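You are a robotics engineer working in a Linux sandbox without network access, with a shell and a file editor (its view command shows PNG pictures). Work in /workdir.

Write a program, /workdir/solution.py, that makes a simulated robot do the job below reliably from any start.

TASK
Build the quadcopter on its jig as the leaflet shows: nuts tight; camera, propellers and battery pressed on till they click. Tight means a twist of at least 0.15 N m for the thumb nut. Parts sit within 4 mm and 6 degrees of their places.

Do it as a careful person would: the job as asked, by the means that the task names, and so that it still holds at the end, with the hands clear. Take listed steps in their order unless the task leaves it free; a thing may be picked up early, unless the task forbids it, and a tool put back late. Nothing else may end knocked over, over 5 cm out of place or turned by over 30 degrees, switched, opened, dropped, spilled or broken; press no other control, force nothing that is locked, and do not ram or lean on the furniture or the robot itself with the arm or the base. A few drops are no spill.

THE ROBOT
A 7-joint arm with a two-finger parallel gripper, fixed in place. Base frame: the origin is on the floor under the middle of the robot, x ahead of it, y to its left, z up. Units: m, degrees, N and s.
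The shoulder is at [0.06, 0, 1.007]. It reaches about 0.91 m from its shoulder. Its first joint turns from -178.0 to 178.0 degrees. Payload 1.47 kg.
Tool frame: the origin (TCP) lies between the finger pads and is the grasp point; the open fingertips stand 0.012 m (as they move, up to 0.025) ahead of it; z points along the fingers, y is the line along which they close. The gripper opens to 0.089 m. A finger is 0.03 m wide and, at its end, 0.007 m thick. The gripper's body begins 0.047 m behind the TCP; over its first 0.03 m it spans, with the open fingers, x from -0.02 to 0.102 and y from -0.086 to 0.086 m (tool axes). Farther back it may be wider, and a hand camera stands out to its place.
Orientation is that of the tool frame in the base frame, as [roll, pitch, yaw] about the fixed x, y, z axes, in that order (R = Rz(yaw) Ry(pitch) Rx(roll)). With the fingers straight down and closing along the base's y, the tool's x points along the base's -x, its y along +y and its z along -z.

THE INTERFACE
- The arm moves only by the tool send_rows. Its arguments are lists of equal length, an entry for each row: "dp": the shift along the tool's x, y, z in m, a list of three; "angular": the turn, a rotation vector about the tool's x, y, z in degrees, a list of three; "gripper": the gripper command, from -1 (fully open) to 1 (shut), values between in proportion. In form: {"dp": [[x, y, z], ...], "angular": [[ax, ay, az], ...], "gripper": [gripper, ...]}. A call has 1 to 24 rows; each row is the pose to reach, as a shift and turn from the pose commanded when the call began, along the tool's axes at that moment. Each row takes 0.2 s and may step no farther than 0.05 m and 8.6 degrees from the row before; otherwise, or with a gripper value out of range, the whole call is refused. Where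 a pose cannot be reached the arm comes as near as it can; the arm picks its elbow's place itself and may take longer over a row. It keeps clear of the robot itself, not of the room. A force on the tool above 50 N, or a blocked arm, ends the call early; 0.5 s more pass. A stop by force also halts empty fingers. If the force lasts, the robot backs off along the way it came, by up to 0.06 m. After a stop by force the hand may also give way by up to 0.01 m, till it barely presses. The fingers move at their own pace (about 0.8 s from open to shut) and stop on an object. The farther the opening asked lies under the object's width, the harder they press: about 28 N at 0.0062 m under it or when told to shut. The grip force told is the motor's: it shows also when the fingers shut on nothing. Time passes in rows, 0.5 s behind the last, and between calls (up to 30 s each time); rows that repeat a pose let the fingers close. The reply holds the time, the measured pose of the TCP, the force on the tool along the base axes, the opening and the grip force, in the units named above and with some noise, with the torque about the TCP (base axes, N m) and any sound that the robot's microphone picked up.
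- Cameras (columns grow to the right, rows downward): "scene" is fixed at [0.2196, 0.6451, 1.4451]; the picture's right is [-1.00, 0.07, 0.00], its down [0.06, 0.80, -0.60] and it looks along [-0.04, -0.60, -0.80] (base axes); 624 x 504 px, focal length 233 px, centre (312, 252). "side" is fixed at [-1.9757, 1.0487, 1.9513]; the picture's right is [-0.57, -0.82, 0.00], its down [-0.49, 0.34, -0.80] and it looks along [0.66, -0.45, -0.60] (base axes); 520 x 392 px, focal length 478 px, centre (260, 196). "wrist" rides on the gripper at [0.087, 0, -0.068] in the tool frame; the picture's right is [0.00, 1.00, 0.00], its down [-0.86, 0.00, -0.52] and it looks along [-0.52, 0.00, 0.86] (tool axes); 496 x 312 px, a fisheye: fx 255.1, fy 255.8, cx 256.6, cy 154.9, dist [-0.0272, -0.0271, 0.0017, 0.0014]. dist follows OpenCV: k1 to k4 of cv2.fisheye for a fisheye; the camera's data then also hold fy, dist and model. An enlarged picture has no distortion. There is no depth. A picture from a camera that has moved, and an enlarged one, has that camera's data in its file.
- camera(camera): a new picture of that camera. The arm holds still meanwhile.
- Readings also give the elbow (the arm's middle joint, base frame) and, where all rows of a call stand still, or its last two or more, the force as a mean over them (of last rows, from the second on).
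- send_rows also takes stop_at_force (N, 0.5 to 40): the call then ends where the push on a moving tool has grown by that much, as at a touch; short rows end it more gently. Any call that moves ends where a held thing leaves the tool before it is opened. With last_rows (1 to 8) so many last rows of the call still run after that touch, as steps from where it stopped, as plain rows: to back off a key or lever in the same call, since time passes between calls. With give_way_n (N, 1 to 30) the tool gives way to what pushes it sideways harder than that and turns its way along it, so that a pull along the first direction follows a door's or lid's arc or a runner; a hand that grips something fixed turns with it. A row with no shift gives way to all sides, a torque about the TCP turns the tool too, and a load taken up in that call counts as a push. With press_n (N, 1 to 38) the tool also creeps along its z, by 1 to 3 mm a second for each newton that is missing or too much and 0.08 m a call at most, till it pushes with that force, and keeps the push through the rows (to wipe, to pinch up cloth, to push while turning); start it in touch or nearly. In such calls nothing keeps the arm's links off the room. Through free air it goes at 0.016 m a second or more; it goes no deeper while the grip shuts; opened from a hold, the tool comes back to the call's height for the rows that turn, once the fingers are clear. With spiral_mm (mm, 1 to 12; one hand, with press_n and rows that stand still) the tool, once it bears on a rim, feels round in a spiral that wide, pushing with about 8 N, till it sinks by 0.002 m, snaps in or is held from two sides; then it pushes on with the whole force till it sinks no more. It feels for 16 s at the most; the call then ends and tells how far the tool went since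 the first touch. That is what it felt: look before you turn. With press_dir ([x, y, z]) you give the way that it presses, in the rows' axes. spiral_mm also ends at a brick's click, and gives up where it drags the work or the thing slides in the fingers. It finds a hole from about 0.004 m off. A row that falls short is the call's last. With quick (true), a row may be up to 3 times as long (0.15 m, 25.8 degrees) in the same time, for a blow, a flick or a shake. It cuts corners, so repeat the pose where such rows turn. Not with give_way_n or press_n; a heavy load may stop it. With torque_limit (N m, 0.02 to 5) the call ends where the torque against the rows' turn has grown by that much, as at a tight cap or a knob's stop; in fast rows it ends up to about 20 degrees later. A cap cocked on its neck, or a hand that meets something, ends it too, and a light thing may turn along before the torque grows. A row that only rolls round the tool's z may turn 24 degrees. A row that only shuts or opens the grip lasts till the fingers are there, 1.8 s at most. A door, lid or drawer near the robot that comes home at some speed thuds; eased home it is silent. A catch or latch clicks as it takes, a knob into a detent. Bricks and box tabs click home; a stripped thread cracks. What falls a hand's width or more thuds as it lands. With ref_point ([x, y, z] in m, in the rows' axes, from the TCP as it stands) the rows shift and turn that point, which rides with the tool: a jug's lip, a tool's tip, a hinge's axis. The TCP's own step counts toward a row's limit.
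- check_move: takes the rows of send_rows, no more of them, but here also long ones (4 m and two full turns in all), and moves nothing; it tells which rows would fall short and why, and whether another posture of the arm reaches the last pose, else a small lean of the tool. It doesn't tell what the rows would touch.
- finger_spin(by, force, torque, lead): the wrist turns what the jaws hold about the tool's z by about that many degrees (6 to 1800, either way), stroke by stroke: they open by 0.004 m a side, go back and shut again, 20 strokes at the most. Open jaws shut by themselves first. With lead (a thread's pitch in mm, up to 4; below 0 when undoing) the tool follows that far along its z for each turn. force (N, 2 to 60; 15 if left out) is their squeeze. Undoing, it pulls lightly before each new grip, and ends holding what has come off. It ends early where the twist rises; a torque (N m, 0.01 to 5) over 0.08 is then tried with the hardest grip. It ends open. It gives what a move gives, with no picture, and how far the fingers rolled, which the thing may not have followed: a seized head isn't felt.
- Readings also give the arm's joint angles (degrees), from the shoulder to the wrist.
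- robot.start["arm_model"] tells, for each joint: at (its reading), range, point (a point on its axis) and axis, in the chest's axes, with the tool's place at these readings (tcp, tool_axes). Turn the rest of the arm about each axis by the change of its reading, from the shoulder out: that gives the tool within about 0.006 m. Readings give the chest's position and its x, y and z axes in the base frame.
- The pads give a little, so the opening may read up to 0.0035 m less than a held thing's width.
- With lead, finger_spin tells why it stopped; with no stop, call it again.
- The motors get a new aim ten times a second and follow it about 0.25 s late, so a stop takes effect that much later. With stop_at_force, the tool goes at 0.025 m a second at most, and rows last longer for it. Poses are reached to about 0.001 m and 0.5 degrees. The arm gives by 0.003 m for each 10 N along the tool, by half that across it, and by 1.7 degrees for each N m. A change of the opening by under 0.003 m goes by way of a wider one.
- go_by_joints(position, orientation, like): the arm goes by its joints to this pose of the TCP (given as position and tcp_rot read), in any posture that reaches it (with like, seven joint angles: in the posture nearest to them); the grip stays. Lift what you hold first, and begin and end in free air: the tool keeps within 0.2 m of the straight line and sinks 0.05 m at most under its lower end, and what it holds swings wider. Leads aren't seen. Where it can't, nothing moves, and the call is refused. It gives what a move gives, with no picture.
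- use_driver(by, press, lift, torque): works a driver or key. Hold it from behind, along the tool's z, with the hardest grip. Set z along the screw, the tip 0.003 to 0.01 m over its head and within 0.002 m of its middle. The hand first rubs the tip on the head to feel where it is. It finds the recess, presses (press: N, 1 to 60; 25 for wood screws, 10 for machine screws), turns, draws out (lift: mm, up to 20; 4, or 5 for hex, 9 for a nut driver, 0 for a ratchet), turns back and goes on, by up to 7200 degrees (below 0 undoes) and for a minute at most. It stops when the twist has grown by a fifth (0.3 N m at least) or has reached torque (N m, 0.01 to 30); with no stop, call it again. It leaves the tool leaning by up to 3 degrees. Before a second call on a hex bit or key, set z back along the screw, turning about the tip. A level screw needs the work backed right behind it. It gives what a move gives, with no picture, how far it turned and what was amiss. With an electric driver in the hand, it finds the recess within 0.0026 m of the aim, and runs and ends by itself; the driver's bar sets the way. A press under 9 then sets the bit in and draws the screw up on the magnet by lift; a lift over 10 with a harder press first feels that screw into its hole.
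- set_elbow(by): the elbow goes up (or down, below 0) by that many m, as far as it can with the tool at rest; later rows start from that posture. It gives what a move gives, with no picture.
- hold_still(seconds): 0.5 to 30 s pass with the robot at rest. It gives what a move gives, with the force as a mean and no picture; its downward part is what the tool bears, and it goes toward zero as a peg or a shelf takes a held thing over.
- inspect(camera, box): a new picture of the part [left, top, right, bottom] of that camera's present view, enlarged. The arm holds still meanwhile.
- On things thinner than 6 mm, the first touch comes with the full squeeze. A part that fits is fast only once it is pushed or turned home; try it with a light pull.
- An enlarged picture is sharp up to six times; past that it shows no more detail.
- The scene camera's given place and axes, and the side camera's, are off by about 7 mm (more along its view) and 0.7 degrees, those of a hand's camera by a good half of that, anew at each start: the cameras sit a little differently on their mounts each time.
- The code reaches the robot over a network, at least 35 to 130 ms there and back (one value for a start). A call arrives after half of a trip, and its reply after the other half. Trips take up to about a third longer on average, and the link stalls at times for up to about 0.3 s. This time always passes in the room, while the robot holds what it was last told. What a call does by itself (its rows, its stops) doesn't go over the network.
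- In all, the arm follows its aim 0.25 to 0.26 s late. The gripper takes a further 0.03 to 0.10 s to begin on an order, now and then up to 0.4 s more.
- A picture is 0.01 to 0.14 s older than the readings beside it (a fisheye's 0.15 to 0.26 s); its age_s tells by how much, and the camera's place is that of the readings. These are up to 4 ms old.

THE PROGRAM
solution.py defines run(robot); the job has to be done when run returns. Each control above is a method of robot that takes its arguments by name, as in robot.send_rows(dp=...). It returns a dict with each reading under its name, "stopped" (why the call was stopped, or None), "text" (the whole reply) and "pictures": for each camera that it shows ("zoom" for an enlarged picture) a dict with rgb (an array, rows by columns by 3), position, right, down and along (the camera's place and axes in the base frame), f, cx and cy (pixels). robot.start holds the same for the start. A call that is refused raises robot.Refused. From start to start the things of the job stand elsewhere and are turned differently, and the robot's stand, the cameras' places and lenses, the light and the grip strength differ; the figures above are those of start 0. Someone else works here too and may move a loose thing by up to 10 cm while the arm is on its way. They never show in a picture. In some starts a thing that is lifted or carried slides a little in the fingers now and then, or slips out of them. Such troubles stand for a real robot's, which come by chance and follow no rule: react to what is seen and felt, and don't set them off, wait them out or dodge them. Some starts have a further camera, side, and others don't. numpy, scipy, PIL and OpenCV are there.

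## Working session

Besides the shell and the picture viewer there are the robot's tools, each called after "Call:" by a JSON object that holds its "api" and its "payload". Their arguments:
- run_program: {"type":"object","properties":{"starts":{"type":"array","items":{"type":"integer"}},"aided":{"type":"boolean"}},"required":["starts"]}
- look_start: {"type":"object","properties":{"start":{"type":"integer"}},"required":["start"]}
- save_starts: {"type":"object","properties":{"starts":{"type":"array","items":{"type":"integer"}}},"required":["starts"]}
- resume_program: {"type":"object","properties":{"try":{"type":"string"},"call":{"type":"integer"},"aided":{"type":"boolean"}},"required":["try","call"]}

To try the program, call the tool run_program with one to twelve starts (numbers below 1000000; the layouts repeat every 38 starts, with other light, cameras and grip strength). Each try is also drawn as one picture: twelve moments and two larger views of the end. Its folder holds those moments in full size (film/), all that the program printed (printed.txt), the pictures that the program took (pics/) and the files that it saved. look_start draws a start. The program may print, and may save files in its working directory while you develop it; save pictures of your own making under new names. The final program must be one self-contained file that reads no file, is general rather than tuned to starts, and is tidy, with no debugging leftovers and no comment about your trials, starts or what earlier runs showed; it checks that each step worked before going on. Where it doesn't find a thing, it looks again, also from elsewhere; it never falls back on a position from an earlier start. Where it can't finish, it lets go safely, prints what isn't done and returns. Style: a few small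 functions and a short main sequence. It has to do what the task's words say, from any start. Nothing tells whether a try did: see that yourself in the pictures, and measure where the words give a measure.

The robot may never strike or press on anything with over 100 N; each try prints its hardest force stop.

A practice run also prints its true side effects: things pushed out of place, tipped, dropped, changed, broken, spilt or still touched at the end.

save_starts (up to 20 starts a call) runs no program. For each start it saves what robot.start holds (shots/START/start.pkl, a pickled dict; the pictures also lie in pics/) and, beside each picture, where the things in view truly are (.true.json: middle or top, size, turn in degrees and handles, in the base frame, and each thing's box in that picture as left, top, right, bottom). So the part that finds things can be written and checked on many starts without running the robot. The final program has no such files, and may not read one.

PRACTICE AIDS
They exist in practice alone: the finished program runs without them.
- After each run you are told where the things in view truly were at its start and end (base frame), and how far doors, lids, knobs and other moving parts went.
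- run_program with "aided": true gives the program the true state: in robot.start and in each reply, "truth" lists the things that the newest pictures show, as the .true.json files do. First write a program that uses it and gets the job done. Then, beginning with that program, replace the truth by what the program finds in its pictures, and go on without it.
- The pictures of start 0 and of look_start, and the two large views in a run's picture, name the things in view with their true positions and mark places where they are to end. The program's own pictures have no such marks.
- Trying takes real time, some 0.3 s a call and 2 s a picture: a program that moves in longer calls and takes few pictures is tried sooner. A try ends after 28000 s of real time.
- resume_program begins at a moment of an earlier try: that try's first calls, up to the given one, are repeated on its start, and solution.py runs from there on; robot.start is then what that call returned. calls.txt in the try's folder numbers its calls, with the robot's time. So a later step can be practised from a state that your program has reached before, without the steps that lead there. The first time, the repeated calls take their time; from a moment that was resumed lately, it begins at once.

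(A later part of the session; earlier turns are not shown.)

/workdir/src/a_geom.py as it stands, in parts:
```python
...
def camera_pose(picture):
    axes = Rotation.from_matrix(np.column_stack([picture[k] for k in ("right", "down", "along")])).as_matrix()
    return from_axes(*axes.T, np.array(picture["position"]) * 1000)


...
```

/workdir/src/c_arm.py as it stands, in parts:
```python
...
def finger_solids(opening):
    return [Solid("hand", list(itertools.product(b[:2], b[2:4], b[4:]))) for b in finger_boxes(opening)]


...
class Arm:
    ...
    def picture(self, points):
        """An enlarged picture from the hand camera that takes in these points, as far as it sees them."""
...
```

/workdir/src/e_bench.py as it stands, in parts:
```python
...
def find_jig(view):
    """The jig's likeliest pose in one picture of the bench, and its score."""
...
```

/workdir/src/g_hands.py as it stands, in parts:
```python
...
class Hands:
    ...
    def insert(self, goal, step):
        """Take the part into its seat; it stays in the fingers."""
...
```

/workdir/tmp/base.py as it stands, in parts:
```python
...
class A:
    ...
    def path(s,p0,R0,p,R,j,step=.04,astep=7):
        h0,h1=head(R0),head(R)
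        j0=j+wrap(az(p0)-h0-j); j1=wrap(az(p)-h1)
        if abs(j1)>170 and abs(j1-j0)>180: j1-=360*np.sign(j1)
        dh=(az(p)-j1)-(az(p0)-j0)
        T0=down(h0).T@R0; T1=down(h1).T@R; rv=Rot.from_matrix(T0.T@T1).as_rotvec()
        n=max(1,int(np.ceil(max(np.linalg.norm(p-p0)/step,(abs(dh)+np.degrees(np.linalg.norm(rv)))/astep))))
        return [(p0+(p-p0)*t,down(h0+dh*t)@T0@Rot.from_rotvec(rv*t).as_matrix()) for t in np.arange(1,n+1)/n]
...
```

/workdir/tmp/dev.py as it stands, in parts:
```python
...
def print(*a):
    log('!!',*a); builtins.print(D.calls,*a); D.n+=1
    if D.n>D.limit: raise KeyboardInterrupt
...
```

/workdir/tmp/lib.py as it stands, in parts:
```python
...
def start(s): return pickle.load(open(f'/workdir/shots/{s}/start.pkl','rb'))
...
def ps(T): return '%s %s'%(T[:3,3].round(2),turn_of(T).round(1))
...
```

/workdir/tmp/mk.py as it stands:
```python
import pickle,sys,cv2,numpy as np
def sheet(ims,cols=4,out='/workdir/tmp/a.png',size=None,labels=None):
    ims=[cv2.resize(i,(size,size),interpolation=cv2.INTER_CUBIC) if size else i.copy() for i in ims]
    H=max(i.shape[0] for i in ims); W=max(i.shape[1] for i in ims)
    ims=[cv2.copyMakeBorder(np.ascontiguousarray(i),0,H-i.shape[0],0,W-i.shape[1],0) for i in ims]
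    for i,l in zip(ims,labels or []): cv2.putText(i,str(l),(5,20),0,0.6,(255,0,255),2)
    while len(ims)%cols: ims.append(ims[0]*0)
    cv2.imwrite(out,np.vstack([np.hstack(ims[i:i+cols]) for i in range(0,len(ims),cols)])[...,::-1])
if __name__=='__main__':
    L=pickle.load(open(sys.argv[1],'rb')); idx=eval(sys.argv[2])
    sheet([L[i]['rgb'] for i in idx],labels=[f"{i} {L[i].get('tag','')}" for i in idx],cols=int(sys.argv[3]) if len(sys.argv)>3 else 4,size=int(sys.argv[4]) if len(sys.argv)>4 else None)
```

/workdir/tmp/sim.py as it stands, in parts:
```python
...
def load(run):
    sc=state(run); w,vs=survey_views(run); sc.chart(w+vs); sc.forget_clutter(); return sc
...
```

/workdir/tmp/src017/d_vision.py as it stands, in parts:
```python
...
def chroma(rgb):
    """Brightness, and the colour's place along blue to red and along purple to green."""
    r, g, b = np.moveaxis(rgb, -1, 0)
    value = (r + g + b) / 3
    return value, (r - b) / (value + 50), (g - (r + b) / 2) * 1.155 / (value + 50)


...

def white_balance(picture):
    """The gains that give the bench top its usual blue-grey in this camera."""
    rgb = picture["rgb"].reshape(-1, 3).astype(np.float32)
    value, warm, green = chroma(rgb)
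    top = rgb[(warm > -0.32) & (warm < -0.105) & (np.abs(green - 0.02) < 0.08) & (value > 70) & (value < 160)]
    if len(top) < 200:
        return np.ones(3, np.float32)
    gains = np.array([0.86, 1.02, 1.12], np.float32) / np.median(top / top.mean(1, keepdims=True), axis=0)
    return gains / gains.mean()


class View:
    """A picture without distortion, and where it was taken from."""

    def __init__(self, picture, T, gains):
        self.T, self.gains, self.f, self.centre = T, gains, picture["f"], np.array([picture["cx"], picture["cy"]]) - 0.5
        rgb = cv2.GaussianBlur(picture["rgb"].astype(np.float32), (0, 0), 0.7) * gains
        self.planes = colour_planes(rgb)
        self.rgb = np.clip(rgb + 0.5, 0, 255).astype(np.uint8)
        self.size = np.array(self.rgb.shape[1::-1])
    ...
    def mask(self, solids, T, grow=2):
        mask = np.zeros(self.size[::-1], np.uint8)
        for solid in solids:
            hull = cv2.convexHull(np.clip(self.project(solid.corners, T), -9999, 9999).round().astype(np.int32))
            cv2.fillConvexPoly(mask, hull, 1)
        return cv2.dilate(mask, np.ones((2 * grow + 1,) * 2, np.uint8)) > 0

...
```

View /workdir/tmp/a.png

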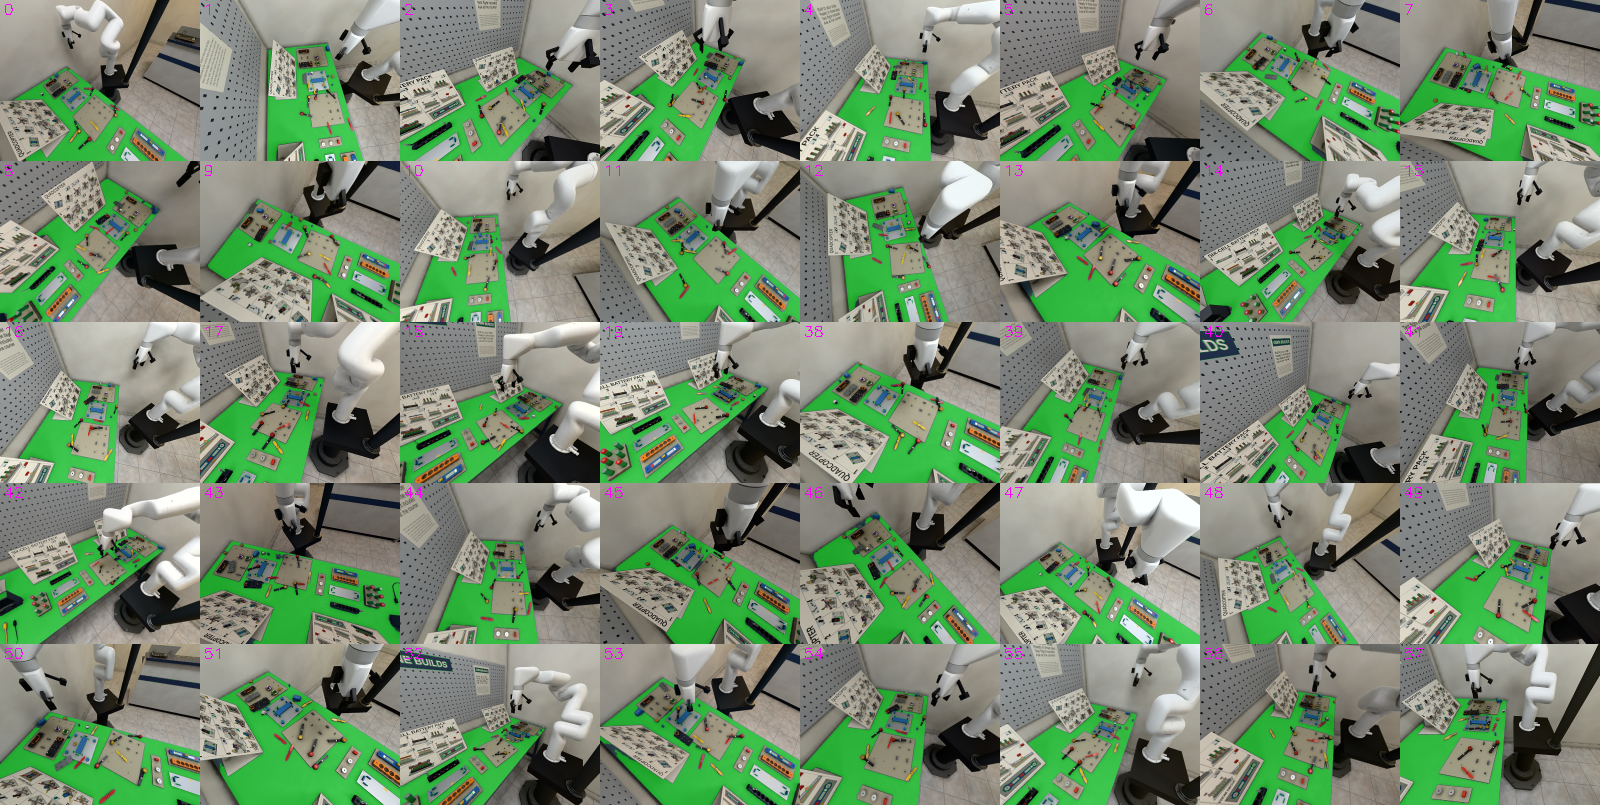

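```bash
cd /workdir && cat tmp/ed.py && python - <<'E'
import sys; sys.path.insert(0,'tmp')
s=open('src/d_vision.py').read()
a=s.index('def white_balance'); b=s.index('class View:')
s=s[:a]+'''def white_balance(picture):
    """The gains that give the bench top, which is the coolest of the large plain patches, its usual blue-grey."""
    rgb = cv2.GaussianBlur(picture["rgb"], (0, 0), 1.2).reshape(-1, 3).astype(np.float32)
    value, warm, green = chroma(rgb)
    top = plain = (warm > -0.42) & (np.abs(green - 0.02) < 0.12) & (value > 60) & (value < 170)
    if plain.sum() < 200:
        return np.ones(3, np.float32)
    for share in 5, 50, 50, 50, 50, 50:
        top = plain & (np.abs(warm - np.percentile(warm[top], share, method="nearest")) < 0.06)
    gains = np.array([0.86, 1.02, 1.12], np.float32) / np.median(rgb[top] / value[top, None], axis=0)
    return gains / gains.mean()


'''+s[b:]
open('src/d_vision.py','w').write(s)
E
cat > tmp/t4.py <<'E'
exec(open('/workdir/tmp/lib.py').read())
import glob
for r in sorted(glob.glob('runs/018_start*')):
    f=sorted(glob.glob(r+'/p0*.pkl'))[0]; d=pickle.load(open(f,'rb')); p=dict(d['picture']); p['rgb']=cv2.imdecode(p['rgb'],1)
    g=white_balance(p); v=View(p,d['T'].copy(),g); v.hidden|=v.mask(finger_solids(d['opening']),d['tool']); T,s=find_jig(v)
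    print(r,g,d['gains'],'%.2f'%s,ps(T))
for s in [*range(38,58),12]:
    p=start(s)['pictures']['scene']; T,sc=find_jig(View(p,camera_pose(p),white_balance(p))); print(s,'%.2f'%sc,ps(T),end=' | ')
E
python tmp/t4.py; echo; tmp/lg 018_start18 150 | awk '/STEP 13/{f=1} f' | head -70
```

```text
def sub(p,a,b):
    p='/workdir/src/'+p+'.py' if '/' not in p else p
    s=open(p).read(); assert s.count(a)==1,(p,s.count(a),a); open(p,'w').write(s.replace(a,b))
def func(p,name,new):
    """replace a def (top-level or method) by new text"""
    import ast
    p='/workdir/src/'+p+'.py'; s=open(p).read(); L=s.split('\n')
    n=[n for n in ast.walk(ast.parse(s)) if isinstance(n,(ast.FunctionDef,ast.ClassDef)) and n.name==name]; assert len(n)==1,(name,len(n)); n=n[0]
    a=min([n.lineno]+[d.lineno for d in n.decorator_list])-1
    L[a:n.end_lineno]=new.strip('\n').split('\n') if new.strip() else []
    open(p,'w').write('\n'.join(L))
runs/018_start12 [0.89 1.   1.1 ] [1. 1. 1.] 0.72 [432.16 431.63 746.25] [  -0.    -0.  -135.2]
runs/018_start13 [1.06 1.   0.94] [1.06 1.   0.94] 0.82 [492.06 218.99 749.59] [  -0.    -0.  -134.9]
runs/018_start14 [1.01 0.99 1.  ] [1.01 0.99 1.  ] 0.71 [461.42 -41.07 750.76] [  0.    0.  179.7]
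runs/018_start15 [1.01 1.01 0.98] [1.01 1.01 0.98] 0.75 [463.4  259.22 751.27] [  -0.   -0. -135.]
runs/018_start16 [0.99 1.   1.01] [0.99 1.   1.01] 0.71 [426.38 431.85 755.58] [  -0.    -0.  -135.3]
runs/018_start17 [1.02 1.01 0.97] [1.02 1.01 0.97] 0.83 [450.56 -96.46 750.85] [  0.    0.  179.3]
runs/018_start18 [0.96 1.02 1.03] [0.96 1.02 1.03] 0.71 [459.14 -48.32 750.25] [  0.    0.  179.1]
runs/018_start19 [0.96 1.01 1.03] [0.96 1.01 1.03] 0.68 [465.32  11.81 744.43] [  -0.    -0.  -179.9]
runs/018_start2 [1.02 1.02 0.96] [1.01 1.02 0.96] 0.77 [457.6  329.22 745.96] [  -0.    -0.  -135.4]
runs/018_start3 [1.05 1.   0.95] [1.05 1.   0.95] 0.80 [392.09 323.55 743.15] [  -0.    -0.  -134.9]
38 0.83 [454.88 328.93 748.59] [  -0.    -0.  -136.1] | 39 0.61 [436.16 375.45 749.79] [  -0.    -0.  -133.2] | 40 0.73 [467.12 328.07 735.04] [  -0.    -0.  -135.4] | 41 0.79 [393.74 336.79 750.76] [  -0.    -0.  -134.6] | 42 0.63 [ 468.05 -144.92  753.23] [  -0.    -0.  -179.5] | 43 0.79 [527.8  243.94 772.44] [  -0.   -0. -136.] | 44 0.65 [461.53 345.03 752.42] [  -0.    -0.  -134.9] | 45 0.75 [466.79 333.61 736.48] [  -0.    -0.  -134.8] | 46 0.81 [354.57 360.78 762.73] [  -0.    -0.  -134.1] | 47 0.78 [460.84 330.81 763.99] [  -0.    -0.  -134.6] | 48 0.62 [467.31 336.87 734.22] [  -0.    -0.  -135.4] | 49 0.76 [460.16 328.41 745.8 ] [  -0.    -0.  -135.7] | 50 0.86 [432.28 430.7  755.63] [  -0.   -0. -136.] | 51 0.88 [502.62 223.75 754.18] [  -0.    -0.  -135.2] | 52 0.69 [463.75 -43.06 752.21] [  -0.    -0.  -178.8] | 53 0.75 [472.66 266.76 743.21] [  -0.    -0.  -135.4] | 54 0.77 [424.45 438.17 766.39] [  -0.    -0.  -135.6] | 55 0.78 [465.36 -88.81 745.06] [  0.    0.  179.7] | 56 0.67 [462.88 -35.99 760.25] [  0.    0.  179.4] | 57 0.80 [460.43  12.26 758.66] [  0.    0.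  179.2] | 12 0.69 [424.57 428.18 744.06] [  -0.    -0.  -135.1] | 
 582 1000.8 ==== STEP 13 thumb nut real 1423 cpu 69 mem 501
 586 1008.3 find thumb nut fit1.02 at[209. 319.  -2.] t5 TRUE d[ 0.6  0.1 -0.4] t0 [124, 125]
 586 1008.3 pick thumb nut w24 m0.51 drop0.0 pitch20 roll0 tip[-0.5 -0.5  6.8] to [200. 316.  -8.]
 589 1016.9 confirm True 126 [-0.02  0.11  0.15] [ 0.4 -0.1 -1.4]
 592 1022.1    left 1.2
 596 1027.2 held 127 0.15  | 0.34 d[ 0.1 -0.   0.1] r[ 0.1  0.7 -0. ] | 0.79 d[ 0.6 -0.  -0.2] r[-0.7  5.7 -0.5] TRUE d[0.4 0.3 0. ] t4
 597 1030.2    left 3.5
 600 1033.6 parked thumb nut fit1.02 at[200. 316.  -2.] t0 TRUE d[ 0.5 -0.4 -0.4] t0
 605 1040.8 find thumb nut fit1.03 at[200. 316.  -2.] t2 TRUE d[ 0.2 -0.1 -0.3] t0 [128, 129]
 605 1040.8 pick thumb nut w24 m0.62 drop0.0 pitch12 roll-0 tip[-2.2  3.8  5.3] to [188. 316.  -8.]
 607 1047.5 confirm True 130 [-0.13  0.49  0.02] [ 2.3  0.7 -1.7]
 610 1052.7    left -0.7
 614 1057.5 held 131 0.08  | 0.64 d[-0.   0.1 -0. ] r[0.3 0.3 0. ] | 0.70 d[ 0.2 -0.  -0.2] r[ 1.3  0.8 -1.1] TRUE d[-0.   0.1  0.7] t2
 615 1060.5    left 3.3
 618 1064.0 parked thumb nut fit1.03 at[188. 316.  -2.] t0 TRUE d[ 1.5 -0.4 -0.4] t0
 623 1072.1 find thumb nut fit1.03 at[186. 316.  -2.] t2 TRUE d[-0.4 -0.1 -0.2] t0 [132, 133]
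 623 1072.1 pick thumb nut w24 m0.82 drop0.0 pitch12 roll0 tip[ 0.5 -0.1  6.4] to [188. 316.  -8.]
 625 1077.2 confirm True 134 [ 0.15 -0.19 -0.08] [-0.7 -0.7 -0.2]
 628 1082.2    left 0.2
 632 1087.5 held 135 0.11  | 0.74 d[-0.1  0.1 -0.1] r[ 0.   0.7 -0. ] | 0.73 d[-0.6  0.1  0.4] r[ 0.2  0.6 -0.6] TRUE d[0.  0.2 0.1] t1
 633 1090.6    left 2.9
 636 1094.0 parked thumb nut fit1.03 at[188. 316.  -2.] t0 TRUE d[-0.5 -0.4 -0.4] t0
 641 1101.3 find thumb nut fit1.03 at[188. 316.  -2.] t2 TRUE d[-0.2 -0.6 -0.4] t0 [136, 137]
 641 1101.3 pick thumb nut w24 m0.80 drop0.0 pitch12 roll0 tip[0.5 0.1 6.4] to [188. 316.  -8.]
 643 1107.1 confirm True 138 [-0.09 -0.12  0.08] [-0.9  0.6 -0.2]
 646 1112.3    left 1.8
 650 1117.8 held 139 0.77  | 0.70 d[-0.6  0.  -0.5] r[ 0.2 -0.4  0. ] | 0.71 d[-1.   0.  -0.1] r[ 0.8 -0.7 -0.6] TRUE d[0.5 0.7 0.2] t2
 651 1121.1    left 3.0
 654 1124.5 parked thumb nut fit1.03 at[188. 316.  -2.] t0 TRUE d[-0.5  0.6 -0.4] t0
 659 1133.0 find thumb nut fit1.02 at[188. 316.  -2.] t2 TRUE d[-0.1  0.3  0.3] t0 [140, 141]
 659 1133.0 pick thumb nut w24 m0.80 drop0.0 pitch12 roll-0 tip[-0.3  0.3  6.4] to [188. 316.  -8.]
 661 1137.3 confirm True 142 [ 0.07  0.12 -0.09] [ 0.5 -0.5  1.1]
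 664 1142.7    left 0.5
 668 1147.1 held 143 0.46  | 0.60 d[-0.3  0.  -0.3] r[ 0.1 -0.2  0. ] | 0.83 d[-0.5  0.  -0.5] r[-1.1  1.8 -1.2] TRUE d[0.1 0.4 0.7] t1
 669 1150.2    left 2.5
 672 1153.6 parked thumb nut fit1.02 at[188. 316.  -2.] t0 TRUE d[-0.5  0.6 -0.4] t0
 677 1162.5 find thumb nut fit1.02 at[188. 315.  -2.] t2 TRUE d[-0.1 -0.5 -0.2] t0 [144, 145]
 677 1162.5 pick thumb nut w24 m0.66 drop0.0 pitch12 roll0 tip[ 1.1 -4.3  5.3] to [188. 328.  -8.]
 679 1167.0 confirm True 146 [0.1  0.13 0.11] [ 0.7 -0.5  0.6]
 682 1172.1    left -0.8
 686 1177.0 held 147 0.10  | 0.70 d[-0.1 -0.1 -0.1] r[-0.2  0.3 -0. ] | 0.73 d[-1.  -0.   0.8] r[-0.7 -0.2 -0.1] TRUE d[-0.2  0.4  0.4] t2
 687 1179.9    left 3.4
 690 1183.4 parked thumb nut fit1.02 at[188. 328.  -2.] t0 TRUE d[ 0.5 -0.4 -0.4] t0
 695 1190.7 find thumb nut fit1.02 at[187. 328.  -2.] t2 TRUE d[-0.1 -0.4 -0.1] t0 [148, 149]
 695 1190.7 pick thumb nut w24 m0.62 drop0.0 pitch20 roll0 tip[0.  0.8 6.4] to [188. 352.  -8.]
 697 1195.2 confirm True 150 [0.01 0.06 0.06] [0.4 0.1 0.7]
 700 1199.9    left 0.4
 704 1206.0 held 151 0.24  | 0.75 d[-0.2 -0.1 -0.2] r[-0.2 -0.4 -0. ] | 0.80 d[-0.4  0.  -0. ] r[-1.4 -0.6 -0.5] TRUE d[ 0.4 -0.4  0. ] t2
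 705 1209.1    left 3.5
 708 1212.5 parked thumb nut fit1.02 at[188. 352.  -2.] t0 TRUE d[-0.4  0.6 -0.4] t0
 713 1222.0 find thumb nut fit1.03 at[188. 351.  -2.] t2 TRUE d[-0.  -0.2 -0.5] t0 [152, 153]
 713 1222.0 pick thumb nut w24 m0.61 drop0.0 pitch20 roll-0 tip[ 0.7 -0.4  6.4] to [188. 376.  -8.]
 716 1229.8 confirm True 154 [-0.18 -0.01 -0.16] [0.2 0.8 0. ]
 719 1235.3    left 1.2
 723 1240.3 held 155 0.43  | 0.74 d[-0.3 -0.  -0.3] r[-0.   1.7 -0. ] | 0.76 d[ 0.2 -0.1 -0.8] r[ 0.4  2.2 -0.6] TRUE d[-0.1 -0.   0.2] t1
 724 1243.4    left 4.3
 727 1246.8 parked thumb nut fit1.03 at[188. 376.  -2.] t0 TRUE d[ 1.6  2.6 -0.4] t0
 732 1256.1 find thumb nut fit1.04 at[186. 373.  -1.] t1 TRUE d[-0.1 -0.2 -0.8] t0 [156, 157]
 732 1256.1 pick thumb nut w24 m0.61 drop0.0 pitch20 roll-0 tip[ 0.8 -0.2  6.4] to [188. 364.  -8.]
 735 1264.8 confirm True 158 [-0.07  0.04 -0.46] [ 0.5  0.5 -1.7]
 738 1270.0    left 0.2
 742 1274.5 held 159 0.07  | 0.78 d[-0.   0.  -0.1] r[ 0.1 -0.3 -0. ] | 0.74 d[ 0.4 -0.  -0.4] r[ 0.1 -0.1 -0.7] TRUE d[0.6 0.1 0.1] t2
 743 1277.6    left 3.0
 746 1281.0 parked thumb nut fit1.04 at[188. 364.  -2.] t0 TRUE d[ 0.6  0.6 -0.4] t0
 751 1290.6 find thumb nut fit1.04 at[188. 364.  -2.] t1 TRUE d[ 0.9  0.2 -0.1] t0 [160, 161]
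 751 1290.6 pick thumb nut w24 m0.64 drop0.0 pitch20 roll0 tip[-0.6 -0.6  6.4] to [188. 364.  -8.]
 755 1301.0 confirm True 162 [0.38 0.14 0.07] [ 0.5 -1.6  3.2]
 758 1306.4    left 0.7
 762 1311.0 held 163 0.21  | 0.74 d[-0.1 -0.1 -0.1] r[-0.2 -0.3 -0. ] | 0.76 d[-0.3 -0.   0. ] r[-1.2 -0.5 -0.8] TRUE d[0.5 0.5 0.4] t2
 763 1314.1    left 3.1
```

```bash
cd /workdir && for s in 2 13 16 17 19; do echo "=== $s"; tmp/lg 018_start$s 175 | grep -B4 -A3 '!!' | grep -v 'not done' | head -60; done
```

```text
=== 2
 559  948.1 pick thumb nut w24 m1.16 drop0.0 pitch0 roll0 tip[0.  0.  6.3] to [44. -0. 49.]
 561  950.9 confirm True 132 [ 0.09 -0.    0.01] [-0.1 -0.4 -0.5]
 564  956.0    left -0.6
 570  970.6 held 133 2.07  | 0.23 d[-0.5 -0.  -0.5] r[0. 1. 0.] | 0.68 d[-1.3  0.1 -1.6] r[-0.7 -1.7 -0.1] 
 570  970.6 !! the thumb nut slid in the fingers
 572  975.0 held 134 0.02  | 0.72 d[-0. -0. -0.] r[ 0.  -0.1  0. ] | 0.71 d[ 0.4  0.  -0.4] r[-0.2  0.1  0.3] 
 573  978.2    left 1.4
 576  981.5 parked thumb nut fit1.04 at[140.  28.  -1.] t0 
=== 13
 255  430.6    left 3.5
 258  433.9 rub (1.6,) [ 0.6 -0.3 -0.1]
 258  433.9 lowered False 2.4
 261  436.9 held 59 0.01  | 0.66 d[-0.  0. -0.] r[-0.  0. -0.] | 0.66 d[-0.  0.  0.] r[-0.3  0.  -0.1] TRUE d[-0.2  0.3  0.2] t1
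 261  436.9 !! the red motor arm does not go into its seat
 263  440.1 held 60 0.02  | 0.72 d[-0. -0.  0.] r[-0.  -0.1  0. ] | 0.72 d[-0.2 -0.   0.3] r[-0.  -0.2  0. ] TRUE d[-0.1  0.  -0.4] t0
 264  443.4    left 3.8
 267  446.8 parked red motor arm fit0.93 at[-160.  -32.    7.] t0 TRUE d[1.3 1.4 0.2] t0
--
 310  513.2 find red motor arm fit0.97 at[-162.  -32.    7.] t0 TRUE d[ 0.2 -0.3 -0.1] t0 [71, 72]
 310  513.2 pick red motor arm w14 m1.31 drop0.0 pitch0 roll0 tip[-46.   0.   0.] to [ 66. -76.  13.]
 312  517.2 confirm True 73 [ 0.05 -0.03  0.02] [ 0.1 -0.1 -0. ]
 315  522.4    left 0.7
 319  532.4 !! the red motor arm slipped out of the fingers
 324  538.3    + found red motor arm fit0.81 at[ 19. -50.  25.] t13 TRUE d[-0.3 -0.6  0.6] t13
 328  544.0 check bottom plate True 0.83 0.83 [0.75 0.37 0.15] [-0.  -0.   0.2] 77 TRUE d[-0.5  0.3 -0.1] t0
 332  549.1 check yellow motor arm False 0.77 0.77 [-0.75  2.93  0.93] [ 0.  -0.   1.6] 79 TRUE d[-1.8 -0.3  0.5] t0
--
 419  687.1 find yellow motor arm fit0.84 at[  64. -399.   14.] t11 TRUE d[ 0.3  0.1 -0.3] t10 [100, 101]
 419  687.1 pick yellow motor arm w14 m1.04 drop0.0 pitch0 roll0 tip[-46.   0.   0.] to [66. 76. 12.]
 421  691.6 confirm True 102 [-0.16 -0.07 -0.03] [ 0.1 -0.1  0.1]
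 424  696.8    left 0.0
 427  703.8 !! the yellow motor arm slipped out of the fingers
 431  710.3    + found yellow motor arm fit0.83 at[  34. -262.   16.] t32 TRUE d[ 0.4 -0.3  0.9] t32
 435  718.5 check bottom plate True 0.82 0.82 [0.09 0.13 0.41] [-0.  -0.  -0.1] 106 TRUE d[ 0.5  0.4 -0.1] t0
 439  724.6 check yellow motor arm True 0.78 0.80 [-0.73  0.37 -0.02] [ 0.   0.  -0.4] 108 TRUE d[0.4 0.5 0.5] t0
=== 16
 367  639.5 find camera fit0.96 at[-30. 408.   2.] t0  [99, 100]
 367  639.5 pick camera w27 m-0.29 drop0.2 pitch20 roll-7 tip[ 5.2 -1.9  7.5] to [ 55. 336.  -2.]
 369  646.7 confirm True 101 [0.17 0.   0.25] [-0.2 -0.3  0.2]
 372  652.1    left 0.4
 374  655.0 !! there is no free way for the arm
 376  658.6 held 102 1.09  | 0.31 d[ 0. -0.  0.] r[ 0.  -0.  -0.1] | 0.51 d[ 0.5 -0.  -1. ] r[ 7.2 -1.2  0.3] 
 377  661.7    left 4.2
 380  665.4 parked camera fit0.96 at[ 56. 340.   8.] t0 
--
 445  786.5 find sleeve fit1.03 at[161. -48.   5.] t1 TRUE d[ 0.2 -0.6 -0.6] t0 [113, 114]
 445  786.5 pick sleeve w12 m0.93 drop10.1 pitch0 roll0 tip[0. 0. 1.] to [44.  0. 22.]
 447  789.6 confirm True 115 [-0.27  0.23 -0.08] [ 0.5  0.7 -5.5]
 450  794.1    left 8.4
 451  795.0 !! the fingers met something at the sleeve
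 455  800.9    + found red propeller fit1.02 at[153. -71.  -4.] t0 TRUE d[ 0.4  0.1 -0.4] t0
 455  800.9    - lost red propeller fit0.99 at[ 164. -104.   -3.] t1 
 455  800.9 find sleeve fit1.03 at[161. -49.   4.] t1 TRUE d[ 0.6 -0.7  0.2] t0 [116, 117]
=== 17
  89  160.6 find thumb nut fit1.04 at[21. 50.  7.] t2 TRUE d[-0.3 -1.  -0.6] t0 [34, 35]
  89  160.6 pick thumb nut w24 m0.92 drop0.0 pitch0 roll0 tip[0.  0.  6.3] to [-136.   16.   -8.]
  91  166.8 confirm True 36 [-0.07 -0.13 -0.13] [-0.5 -0.1  0.6]
  94  171.9    left 0.9
  97  179.0 !! the thumb nut slipped out of the fingers
 101  186.1    + found thumb nut fit1.06 at[-81.  26.   6.] t2 TRUE d[-0.2 -0.2 -0.4] t0
 105  193.8 find thumb nut fit1.04 at[-81.  26.   6.] t1 TRUE d[-0.4 -0.2 -0.1] t0 [39, 40]
 105  193.8 pick thumb nut w24 m1.04 drop0.0 pitch0 roll0 tip[0.  0.  6.3] to [-136.   16.   -8.]
=== 19
  84  160.1 find yellow motor arm fit0.91 at[  4. -72.  15.] t1 TRUE d[-0.3  0.4 -0.1] t0 [34, 35]
  84  160.1 pick yellow motor arm w14 m1.09 drop0.2 pitch0 roll0 tip[-60.    0.   -0.1] to [  46. -140.   -8.]
  86  166.8 confirm True 36 [ 0.02  0.11 -0.26] [-0.3 -0.1 -0.1]
  89  172.2    left 1.4
  92  176.7 !! the yellow motor arm slipped out of the fingers
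  97  183.8    + found yellow motor arm fit0.92 at[  2. -82.  15.] t0 TRUE d[-0.  -0.5  0.2] t0
 101  191.1 find yellow motor arm fit0.95 at[  2. -82.  15.] t0 TRUE d[-0.  -0.3  0.4] t0 [39, 40]
 101  191.1 pick yellow motor arm w14 m1.10 drop0.0 pitch0 roll0 tip[-60.    0.    0.3] to [  46. -140.   -8.]
--
 157  280.8 find bottom plate fit1.00 at[-99. 131.  26.] t14 TRUE d[ 0.3 -0.2 -0.9] t13 [51, 52]
 157  280.8 pick bottom plate w5 m0.73 drop0.0 pitch0 roll0 tip[44.  0. 20.] to [ 0.  0. 10.]
 159  287.3 confirm True 53 [ 0.27  0.15 -1.01] [ 0.2 -0.4 -0.1]
 162  292.5    left -1.2
 165  297.1 !! the bottom plate slipped out of the fingers
 169  303.7    + found bottom plate fit1.01 at[-100.  130.   29.] t15 TRUE d[ 0.1 -0.1  0.2] t15
 169  303.7 frame []
 173  311.7 find bottom plate fit1.00 at[-100.  130.   30.] t15 TRUE d[ 0.3 -0.1 -0.7] t15 [56, 57]
--
 494  844.7 check sleeve True 0.81 0.80 [ 0.2   0.01 -0.2 ] [ 0.  -0.   0.6] 124 TRUE d[0.2 0.2 0.8] t0
 494  844.7 BUILT sleeve [ 0.2   0.01 -0.  ] [ 0.  -0.   0.6] TRUE d[0.2 0.2 0.8] t0
 494  844.7 ==== STEP 10 sleeve real 1007 cpu 74 mem 545
 498  851.4 find sleeve fit1.04 at[107. 431.   4.] t1 TRUE d[ 0.1 -0.1  0.1] t0 [125, 126]
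 498  851.4 !! the fingers cannot get at the sleeve
 502  863.0 find sleeve fit1.04 at[107. 431.   4.] t0 TRUE d[-0.   0.4  0.4] t0 [127, 128]
 502  863.0 pick sleeve w12 m-0.11 drop0.0 pitch28 roll-0 tip[-2.1 -7.7  7.9] to [ 68. 363.  -2.]
 504  868.2 confirm True 129 [ 0.01 -0.03 -0.03] [-0.1  0.   0.4]
```

```bash
cd /workdir && awk '$1>=222 && $1<=261' runs/018_start13/out.txt | cut -c1-190; cat > tmp/ins.py <<'E'
import sys,glob,re,collections
st=collections.defaultdict(list)
for r in sorted(glob.glob('/workdir/runs/%s_start*'%sys.argv[1])):
    cur=None;n=0
    for l in open(r+'/out.txt'):
        m=re.match(r'\s*\d+\s+[\d.]+ pick (.*?) w\d',l)
        if m: cur=m[1].replace('yellow ','').replace('red ',''); n=0
        if re.match(r'\s*\d+\s+[\d.]+ rub',l): n+=1
        m=re.match(r'\s*\d+\s+[\d.]+ lowered (\w+) (\S+)',l)
        if m: st[cur].append('%s%s'%(n,'' if m[1]=='True' else 'F')); n=0
for k,v in st.items(): print(k,' '.join(v))
E
python tmp/ins.py 018
```

```text
 222  386.5   . send_rows 1 {} z788.4 j11,27,-143 F [1.6, -2.3, 0.8] M [-0.04, -0.05, -0.01] o14.0 g28  
 223  388.7   . send_rows 8 {} z799.7 j10,26,-144 F [0.0, -0.2, 0.2] M [0.0, 0.01, 0.0] o14.0 g28  
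 224  388.7 held 58 0.05  | 0.69 d[-0.  0. -0.] r[-0.2 -0.  -0.2] | 0.68 d[-0.1  0.1  0.1] r[-0.3 -0.1 -0.3] TRUE d[ 0.2 -0.  -0.2] t1
 225  390.1   . send_rows 2 {'stop_at_force': 4} z798.3 j11,26,-144 F [0.0, 0.0, 0.1] M [-0.01, 0.05, 0.0] o14.0 g28  
 226  390.9   . send_rows 1 {'stop_at_force': 4} z796.7 j11,26,-144 F [0.0, 0.3, 0.0] M [-0.01, 0.02, 0.01] o14.0 g28  
 227  391.7   . send_rows 1 {'stop_at_force': 4} z795.1 j11,26,-144 F [-0.5, -0.3, -0.1] M [0.01, 0.03, -0.01] o14.0 g28  
 228  392.5   . send_rows 1 {'stop_at_force': 4} z793.4 j11,26,-144 F [0.1, -0.6, 0.0] M [-0.01, 0.0, 0.01] o14.0 g28  
 229  395.4   . send_rows 16 {'stop_at_force': 3} z788.4 j11,27,-143 F [-0.1, -0.7, 0.5] M [0.01, 0.0, -0.03] o14.0 g28 STOP row 12: touch 
 229  395.4    left 3.9
 230  396.2   . send_rows 1 {} z788.5 j11,27,-143 F [-1.6, -0.3, 1.9] M [0.01, 0.02, 0.01] o14.0 g28  
 231  398.5   . send_rows 22 {'stop_at_force': 5} z788.6 j10,27,-144 F [-0.9, 0.1, 0.4] M [-0.01, 0.02, -0.01] o14.0 g28 STOP row 8: touch 
 231  398.5 rub (1.6,) [0.6 0.3 0.2]
 232  399.5   . send_rows 8 {'stop_at_force': 3} z788.6 j10,27,-144 F [0.1, -0.1, -0.8] M [0.06, -0.01, 0.0] o14.0 g27 STOP row 2: touch 
 232  399.5    left 4.2
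 233  400.3   . send_rows 1 {} z788.6 j10,27,-144 F [-3.0, -0.7, 2.7] M [0.01, 0.03, -0.07] o14.0 g28  
 234  403.2   . send_rows 22 {'stop_at_force': 5} z788.6 j10,27,-144 F [-1.3, -1.1, 2.2] M [0.02, 0.01, -0.06] o14.0 g28 STOP row 11: touch 
 235  404.0   . send_rows 1 {} z788.6 j10,27,-144 F [-1.7, -1.3, 3.6] M [0.01, -0.01, -0.05] o14.0 g28  
 235  404.0 rub (1.6,) [-0.4 -0.2  0. ]
 236  405.3   . send_rows 8 {'stop_at_force': 3} z788.6 j10,27,-144 F [-0.7, -0.2, 0.9] M [-0.01, 0.02, -0.03] o14.0 g28 STOP row 4: touch 
 236  405.3    left 3.9
 237  406.1   . send_rows 1 {} z788.6 j10,27,-144 F [-1.1, -2.4, 1.6] M [-0.01, 0.03, 0.0] o14.0 g28  
 238  409.3   . send_rows 22 {'stop_at_force': 5} z788.4 j10,27,-144 F [0.8, -1.1, -0.1] M [-0.01, -0.02, 0.0] o14.0 g28 STOP row 13: touch 
 238  409.3 rub (1.6,) [-0.3  1.3 -0.2]
 239  410.2   . send_rows 7 {'stop_at_force': 3} z788.4 j10,27,-144 F [0.0, -0.6, 0.0] M [-0.04, -0.02, 0.02] o14.0 g28 STOP row 2: touch 
 239  410.2    left 4.0
 240  411.0   . send_rows 1 {} z788.3 j10,27,-144 F [1.0, -0.7, 1.2] M [-0.02, -0.04, -0.02] o14.0 g28  
 241  412.3   . send_rows 22 {'stop_at_force': 5} z788.3 j10,27,-144 F [0.1, -1.7, 2.4] M [0.01, -0.01, -0.01] o14.0 g28 STOP row 3: touch 
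 242  413.1   . send_rows 1 {} z788.3 j10,27,-143 F [-0.4, -1.5, 2.6] M [0.0, -0.03, 0.02] o14.0 g28  
 242  413.1 rub (1.6,) [-0.5  0.  -0.1]
 243  414.5   . send_rows 7 {'stop_at_force': 3} z788.3 j10,27,-143 F [0.2, -0.3, 1.2] M [0.0, -0.02, 0.01] o14.0 g28 STOP row 4: touch 
 243  414.5    left 3.6
 244  415.3   . send_rows 1 {} z788.3 j10,27,-143 F [-0.8, -0.9, 2.6] M [0.0, -0.04, 0.0] o14.0 g28  
 245  418.4   . send_rows 22 {'stop_at_force': 5} z788.3 j11,27,-143 F [-0.3, -2.5, 3.5] M [-0.03, 0.02, 0.06] o14.0 g28 STOP row 12: touch 
 246  419.1   . send_rows 1 {} z788.2 j10,27,-143 F [0.9, -1.3, 2.2] M [0.0, -0.05, -0.03] o14.0 g28  
 246  419.1 rub (1.6,) [-0.1  0.  -0.1]
 247  420.7   . send_rows 7 {'stop_at_force': 3} z788.3 j10,27,-144 F [0.2, -2.9, 1.6] M [-0.04, -0.01, 0.03] o14.0 g28 STOP row 5: touch 
 247  420.7    left 3.3
 248  421.5   . send_rows 1 {} z788.3 j10,27,-143 F [-1.0, -3.8, 3.1] M [-0.06, 0.0, -0.04] o14.0 g28  
 249  423.0   . send_rows 22 {'stop_at_force': 5} z788.3 j10,27,-143 F [-3.4, -3.7, 4.3] M [-0.05, -0.01, 0.03] o14.0 g28 STOP row 5: touch 
 250  423.8   . send_rows 1 {} z788.3 j10,27,-143 F [-1.7, -3.0, 4.6] M [-0.04, 0.02, 0.04] o14.0 g28  
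 250  423.8 rub (1.6,) [0.1 0.1 0. ]
 251  425.6   . send_rows 7 {'stop_at_force': 3} z788.3 j10,27,-143 F [0.6, -2.0, 0.5] M [0.02, 0.01, 0.02] o14.0 g28 STOP row 6: touch 
 251  425.6    left 3.3
 252  426.4   . send_rows 1 {} z788.3 j10,27,-143 F [-2.5, -2.5, 4.0] M [-0.02, 0.0, 0.04] o14.0 g28  
 253  428.5   . send_rows 22 {'stop_at_force': 5} z788.3 j10,27,-143 F [-1.9, -1.3, 3.9] M [0.01, 0.07, 0.06] o14.0 g28 STOP row 7: touch 
 254  429.3   . send_rows 1 {} z788.4 j10,27,-143 F [1.3, -1.2, -0.1] M [0.0, 0.02, 0.0] o14.0 g28  
 254  429.3 rub (1.6,) [0.5 0.1 0.1]
 255  430.6   . send_rows 7 {'stop_at_force': 3} z788.4 j10,27,-143 F [-0.9, -0.5, 0.8] M [-0.04, -0.01, -0.03] o14.0 g28 STOP row 3: touch 
 255  430.6    left 3.5
 256  431.4   . send_rows 1 {} z788.4 j10,27,-143 F [-1.4, -2.2, 2.0] M [-0.03, 0.0, 0.04] o14.0 g28  
 257  433.1   . send_rows 22 {'stop_at_force': 5} z788.3 j10,27,-142 F [-1.5, -0.1, 3.6] M [-0.02, -0.02, 0.03] o14.0 g28 STOP row 6: touch 
 258  433.9   . send_rows 1 {} z788.3 j10,27,-143 F [-2.9, -0.6, 3.5] M [0.04, 0.0, -0.02] o14.0 g28  
 258  433.9 rub (1.6,) [ 0.6 -0.3 -0.1]
 258  433.9 lowered False 2.4
 259  434.7   . send_rows 1 {} z788.4 j10,27,-143 F [-0.3, -2.2, 0.2] M [-0.07, -0.04, 0.01] o14.0 g28  
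 260  436.9   . send_rows 8 {} z799.2 j10,26,-143 F [0.2, 0.2, 0.0] M [0.04, 0.0, 0.0] o14.0 g28  
 261  436.9 held 59 0.01  | 0.66 d[-0.  0. -0.] r[-0.  0. -0.] | 0.66 d[-0.  0.  0.] r[-0.3  0.  -0.1] TRUE d[-0.2  0.3  0.2] t1
 261  436.9 !! the red motor arm does not go into its seat
bottom plate 0 1 0 0 1 1 0 1 0
motor arm 0 8F 8F 1 0 1 0 0 0 0 1 1 0 0 0 0 1 1 0 0 0 0 0 1 1 3F 2 1 0 0 3F 0 0 0 0 3 1 1 0 1 0
clamp plate 1 1 8F 1 0 1 1 4 0 1
speed controller 1 1 1 1 0 1 0 0 0
flight controller 1 0 0 0 0 1 1 0 0
camera 1 0 0 0 0 1 0 0 0
sleeve 0 1 0 1 0 1 0 0 0 0 4 1 0 2 0 0 0 1
top plate 3 0 0 1 0 2 0 0 1
thumb nut 0 0 0 0 0 1 1 0 0 0 0 1 0 0 0 0 0
```

```bash
cd /workdir && tmp/lg 018_start13 165 | awk '$1>=150 && $1<=400' | grep -v -E ' left | rub |confirm'; cat tmp/vs.py; python tmp/vs.py 018_start13 "[57,58,59]" 3 500
```

```text
 153  271.1 check yellow motor arm True 0.78 0.78 [-0.25  0.4  -0.03] [0.  0.  0.2] 49 TRUE d[ 0.3 -0.3  0.5] t0
 153  271.1 BUILT yellow motor arm [-0.25  0.4  -0.  ] [0.  0.  0.2] TRUE d[ 0.3 -0.3  0.5] t0
 153  271.1 ==== STEP 2 red motor arm real 340 cpu 41 mem 521
 157  277.9 find red motor arm fit0.87 at[ -92. -396.    7.] t0 TRUE d[0.3 0.3 0.4] t0 [50, 51]
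 157  277.9 pick red motor arm w24 m0.77 drop0.0 pitch0 roll0 tip[0. 0. 7.] to [  -3. -262.   -3.]
 168  303.9 held 53 0.23  | 0.76 d[-0.1  0.  -0.2] r[-0.4  0.3 -0.8] | 0.74 d[-0.6  0.1 -0.1] r[-0.4  0.5 -1. ] TRUE d[-0.  -0.   0.4] t0
 172  310.3 parked red motor arm fit0.87 at[ -40. -272.   12.] t0 TRUE d[-0.  3.  1.] t0
 176  317.2 find red motor arm fit0.93 at[ -42. -274.   13.] t1 TRUE d[-0.6  0.1  0.3] t0 [54, 55]
 176  317.2 pick red motor arm w14 m0.91 drop0.0 pitch0 roll0 tip[-60.   0.   3.] to [-66.  76.  12.]
 185  335.7 held 57 0.14  | 0.69 d[-0.1 -0.  -0.1] r[-0.2 -0.7  0.2] | 0.69 d[-0.2  0.   0. ] r[-0.8 -0.8  0.1] TRUE d[ 0.6 -0.1 -0.5] t0
 221  385.7 lowered False 2.5
 224  388.7 held 58 0.05  | 0.69 d[-0.  0. -0.] r[-0.2 -0.  -0.2] | 0.68 d[-0.1  0.1  0.1] r[-0.3 -0.1 -0.3] TRUE d[ 0.2 -0.  -0.2] t1
 258  433.9 lowered False 2.4
 261  436.9 held 59 0.01  | 0.66 d[-0.  0. -0.] r[-0.  0. -0.] | 0.66 d[-0.  0.  0.] r[-0.3  0.  -0.1] TRUE d[-0.2  0.3  0.2] t1
 261  436.9 !! the red motor arm does not go into its seat
 263  440.1 held 60 0.02  | 0.72 d[-0. -0.  0.] r[-0.  -0.1  0. ] | 0.72 d[-0.2 -0.   0.3] r[-0.  -0.2  0. ] TRUE d[-0.1  0.  -0.4] t0
 267  446.8 parked red motor arm fit0.93 at[-160.  -32.    7.] t0 TRUE d[1.3 1.4 0.2] t0
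 272  452.9 check bottom plate True 0.86 0.86 [-0.76 -0.81  0.49] [-0.   0.   0.1] 62 TRUE d[ 0.3 -0.5 -0.1] t0
 276  458.1 check yellow motor arm True 0.77 0.77 [1.02 0.07 0.5 ] [ 0.  -0.   0.4] 64 TRUE d[ 0.2 -0.3  0.5] t0
 276  458.1 frame [0, 1]
 280  466.4 find red motor arm fit0.89 at[ -64. -321.   18.] t6 TRUE d[ 0.1  0.2 -0.1] t6 [65, 66]
 280  466.4 pick red motor arm w14 m0.87 drop0.0 pitch0 roll0 tip[-60.   0.   3.] to [-67.  75.  12.]
 289  482.8 held 68 0.34  | 0.75 d[ 0.3 -0.   0.2] r[ 0.3 -0.4 -0.2] | 0.78 d[ 0.4 -0.   0.1] r[ 0.7 -0.3 -0.4] TRUE d[ 0.5 -0.1  0.4] t1
 298  496.5 lowered True 1.2
 298  496.5 inserted [-0.34 -0.33  0.98] [-0.2  0.2 -0.3]
 306  506.4 check red motor arm True 0.78 0.78 [-0.11 -0.01  0.64] [-0.   0.   0.1] 70 TRUE d[ 0.4 -0.3  0.4] t0
 306  506.4 BUILT red motor arm [-0.11 -0.01 -0.  ] [-0.   0.   0.1] TRUE d[ 0.4 -0.3  0.4] t0
 306  506.4 ==== STEP 3 red motor arm real 625 cpu 50 mem 521
 310  513.2 find red motor arm fit0.97 at[-162.  -32.    7.] t0 TRUE d[ 0.2 -0.3 -0.1] t0 [71, 72]
 310  513.2 pick red motor arm w14 m1.31 drop0.0 pitch0 roll0 tip[-46.   0.   0.] to [ 66. -76.  13.]
 319  532.4 !! the red motor arm slipped out of the fingers
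 324  538.3    + found red motor arm fit0.81 at[ 19. -50.  25.] t13 TRUE d[-0.3 -0.6  0.6] t13
 328  544.0 check bottom plate True 0.83 0.83 [0.75 0.37 0.15] [-0.  -0.   0.2] 77 TRUE d[-0.5  0.3 -0.1] t0
 332  549.1 check yellow motor arm False 0.77 0.77 [-0.75  2.93  0.93] [ 0.  -0.   1.6] 79 TRUE d[-1.8 -0.3  0.5] t0
 340  561.2 check red motor arm True 0.81 0.81 [-0.01 -0.07  0.69] [-0.  -0.   0.6] 83 TRUE d[0.4 0.2 0.5] t0
 340  561.2 frame [0, 2]
 344  566.8 find red motor arm fit0.82 at[ 19. -49.  26.] t13 TRUE d[-0.3 -0.4  0.3] t13 [84, 85]
 344  566.8 pick red motor arm w14 m0.76 drop0.0 pitch6 roll0 tip[-59.9  -0.    2.3] to [ -14. -273.   -3.]
 354  586.7 held 87 0.09  | 0.68 d[-0.   0.1 -0. ] r[ 0.3 -0.1  0.4] | 0.72 d[-0.7  0.   0.5] r[ 5.4 -1.1 -0.2] TRUE d[-1.2 -0.4  0.6] t6
 358  592.8 parked red motor arm fit0.82 at[  -4. -236.   12.] t0 TRUE d[-0.1 -0.1  1. ] t0
 362  599.5 find yellow motor arm fit0.82 at[-41. -47.  28.] t0 TRUE d[-0.4  0.  -0.3] t0 [88, 89]
 362  599.5 pick yellow motor arm w14 m1.04 drop0.0 pitch0 roll0 tip[-46.    0.    2.2] to [-65. -76.  13.]
 371  612.4 held 91 0.17  | 0.68 d[ 0.1 -0.   0.1] r[ 0.2 -0.5 -0.1] | 0.65 d[-2.5 -0.1  0.2] r[ 0.7  0.8 -0.1] TRUE d[ 0.3  0.9 -0.2] t0
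 376  619.0 lowered True 1.3
 376  619.0 inserted [ 0.32 -0.46  1.43] [ 0.1 -0.1  0.1]
 384  629.1 check yellow motor arm True 0.78 0.77 [ 0.33 -0.8   0.71] [-0.  -0.   0.1] 93 TRUE d[-0.2 -0.2  0.5] t0
 384  629.1 BUILT yellow motor arm [ 0.33 -0.8   0.  ] [-0.  -0.   0.1] TRUE d[-0.2 -0.2  0.5] t0
 388  636.2 find red motor arm fit0.94 at[  -4. -235.   13.] t0 TRUE d[-0.7  0.7  0.1] t0 [94, 95]
 388  636.2 pick red motor arm w14 m1.12 drop0.0 pitch0 roll0 tip[-46.   0.   0.] to [ 67. -76.  13.]
 398  655.4 held 97 0.13  | 0.76 d[0.1 0.  0.1] r[-0.3 -0.  -0.1] | 0.76 d[0.1 0.1 0.1] r[-0.4 -0.  -0. ] TRUE d[-0.4 -0.4 -0.4] t0
import sys,cv2
sys.path.insert(0,'/workdir/tmp')
from mk import sheet
ims=[cv2.imread('/workdir/runs/%s/v%03d.jpg'%(sys.argv[1],i))[...,::-1] for i in eval(sys.argv[2])]
sheet(ims,cols=int(sys.argv[3]) if len(sys.argv)>3 else 3,size=int(sys.argv[4]) if len(sys.argv)>4 else None)
```

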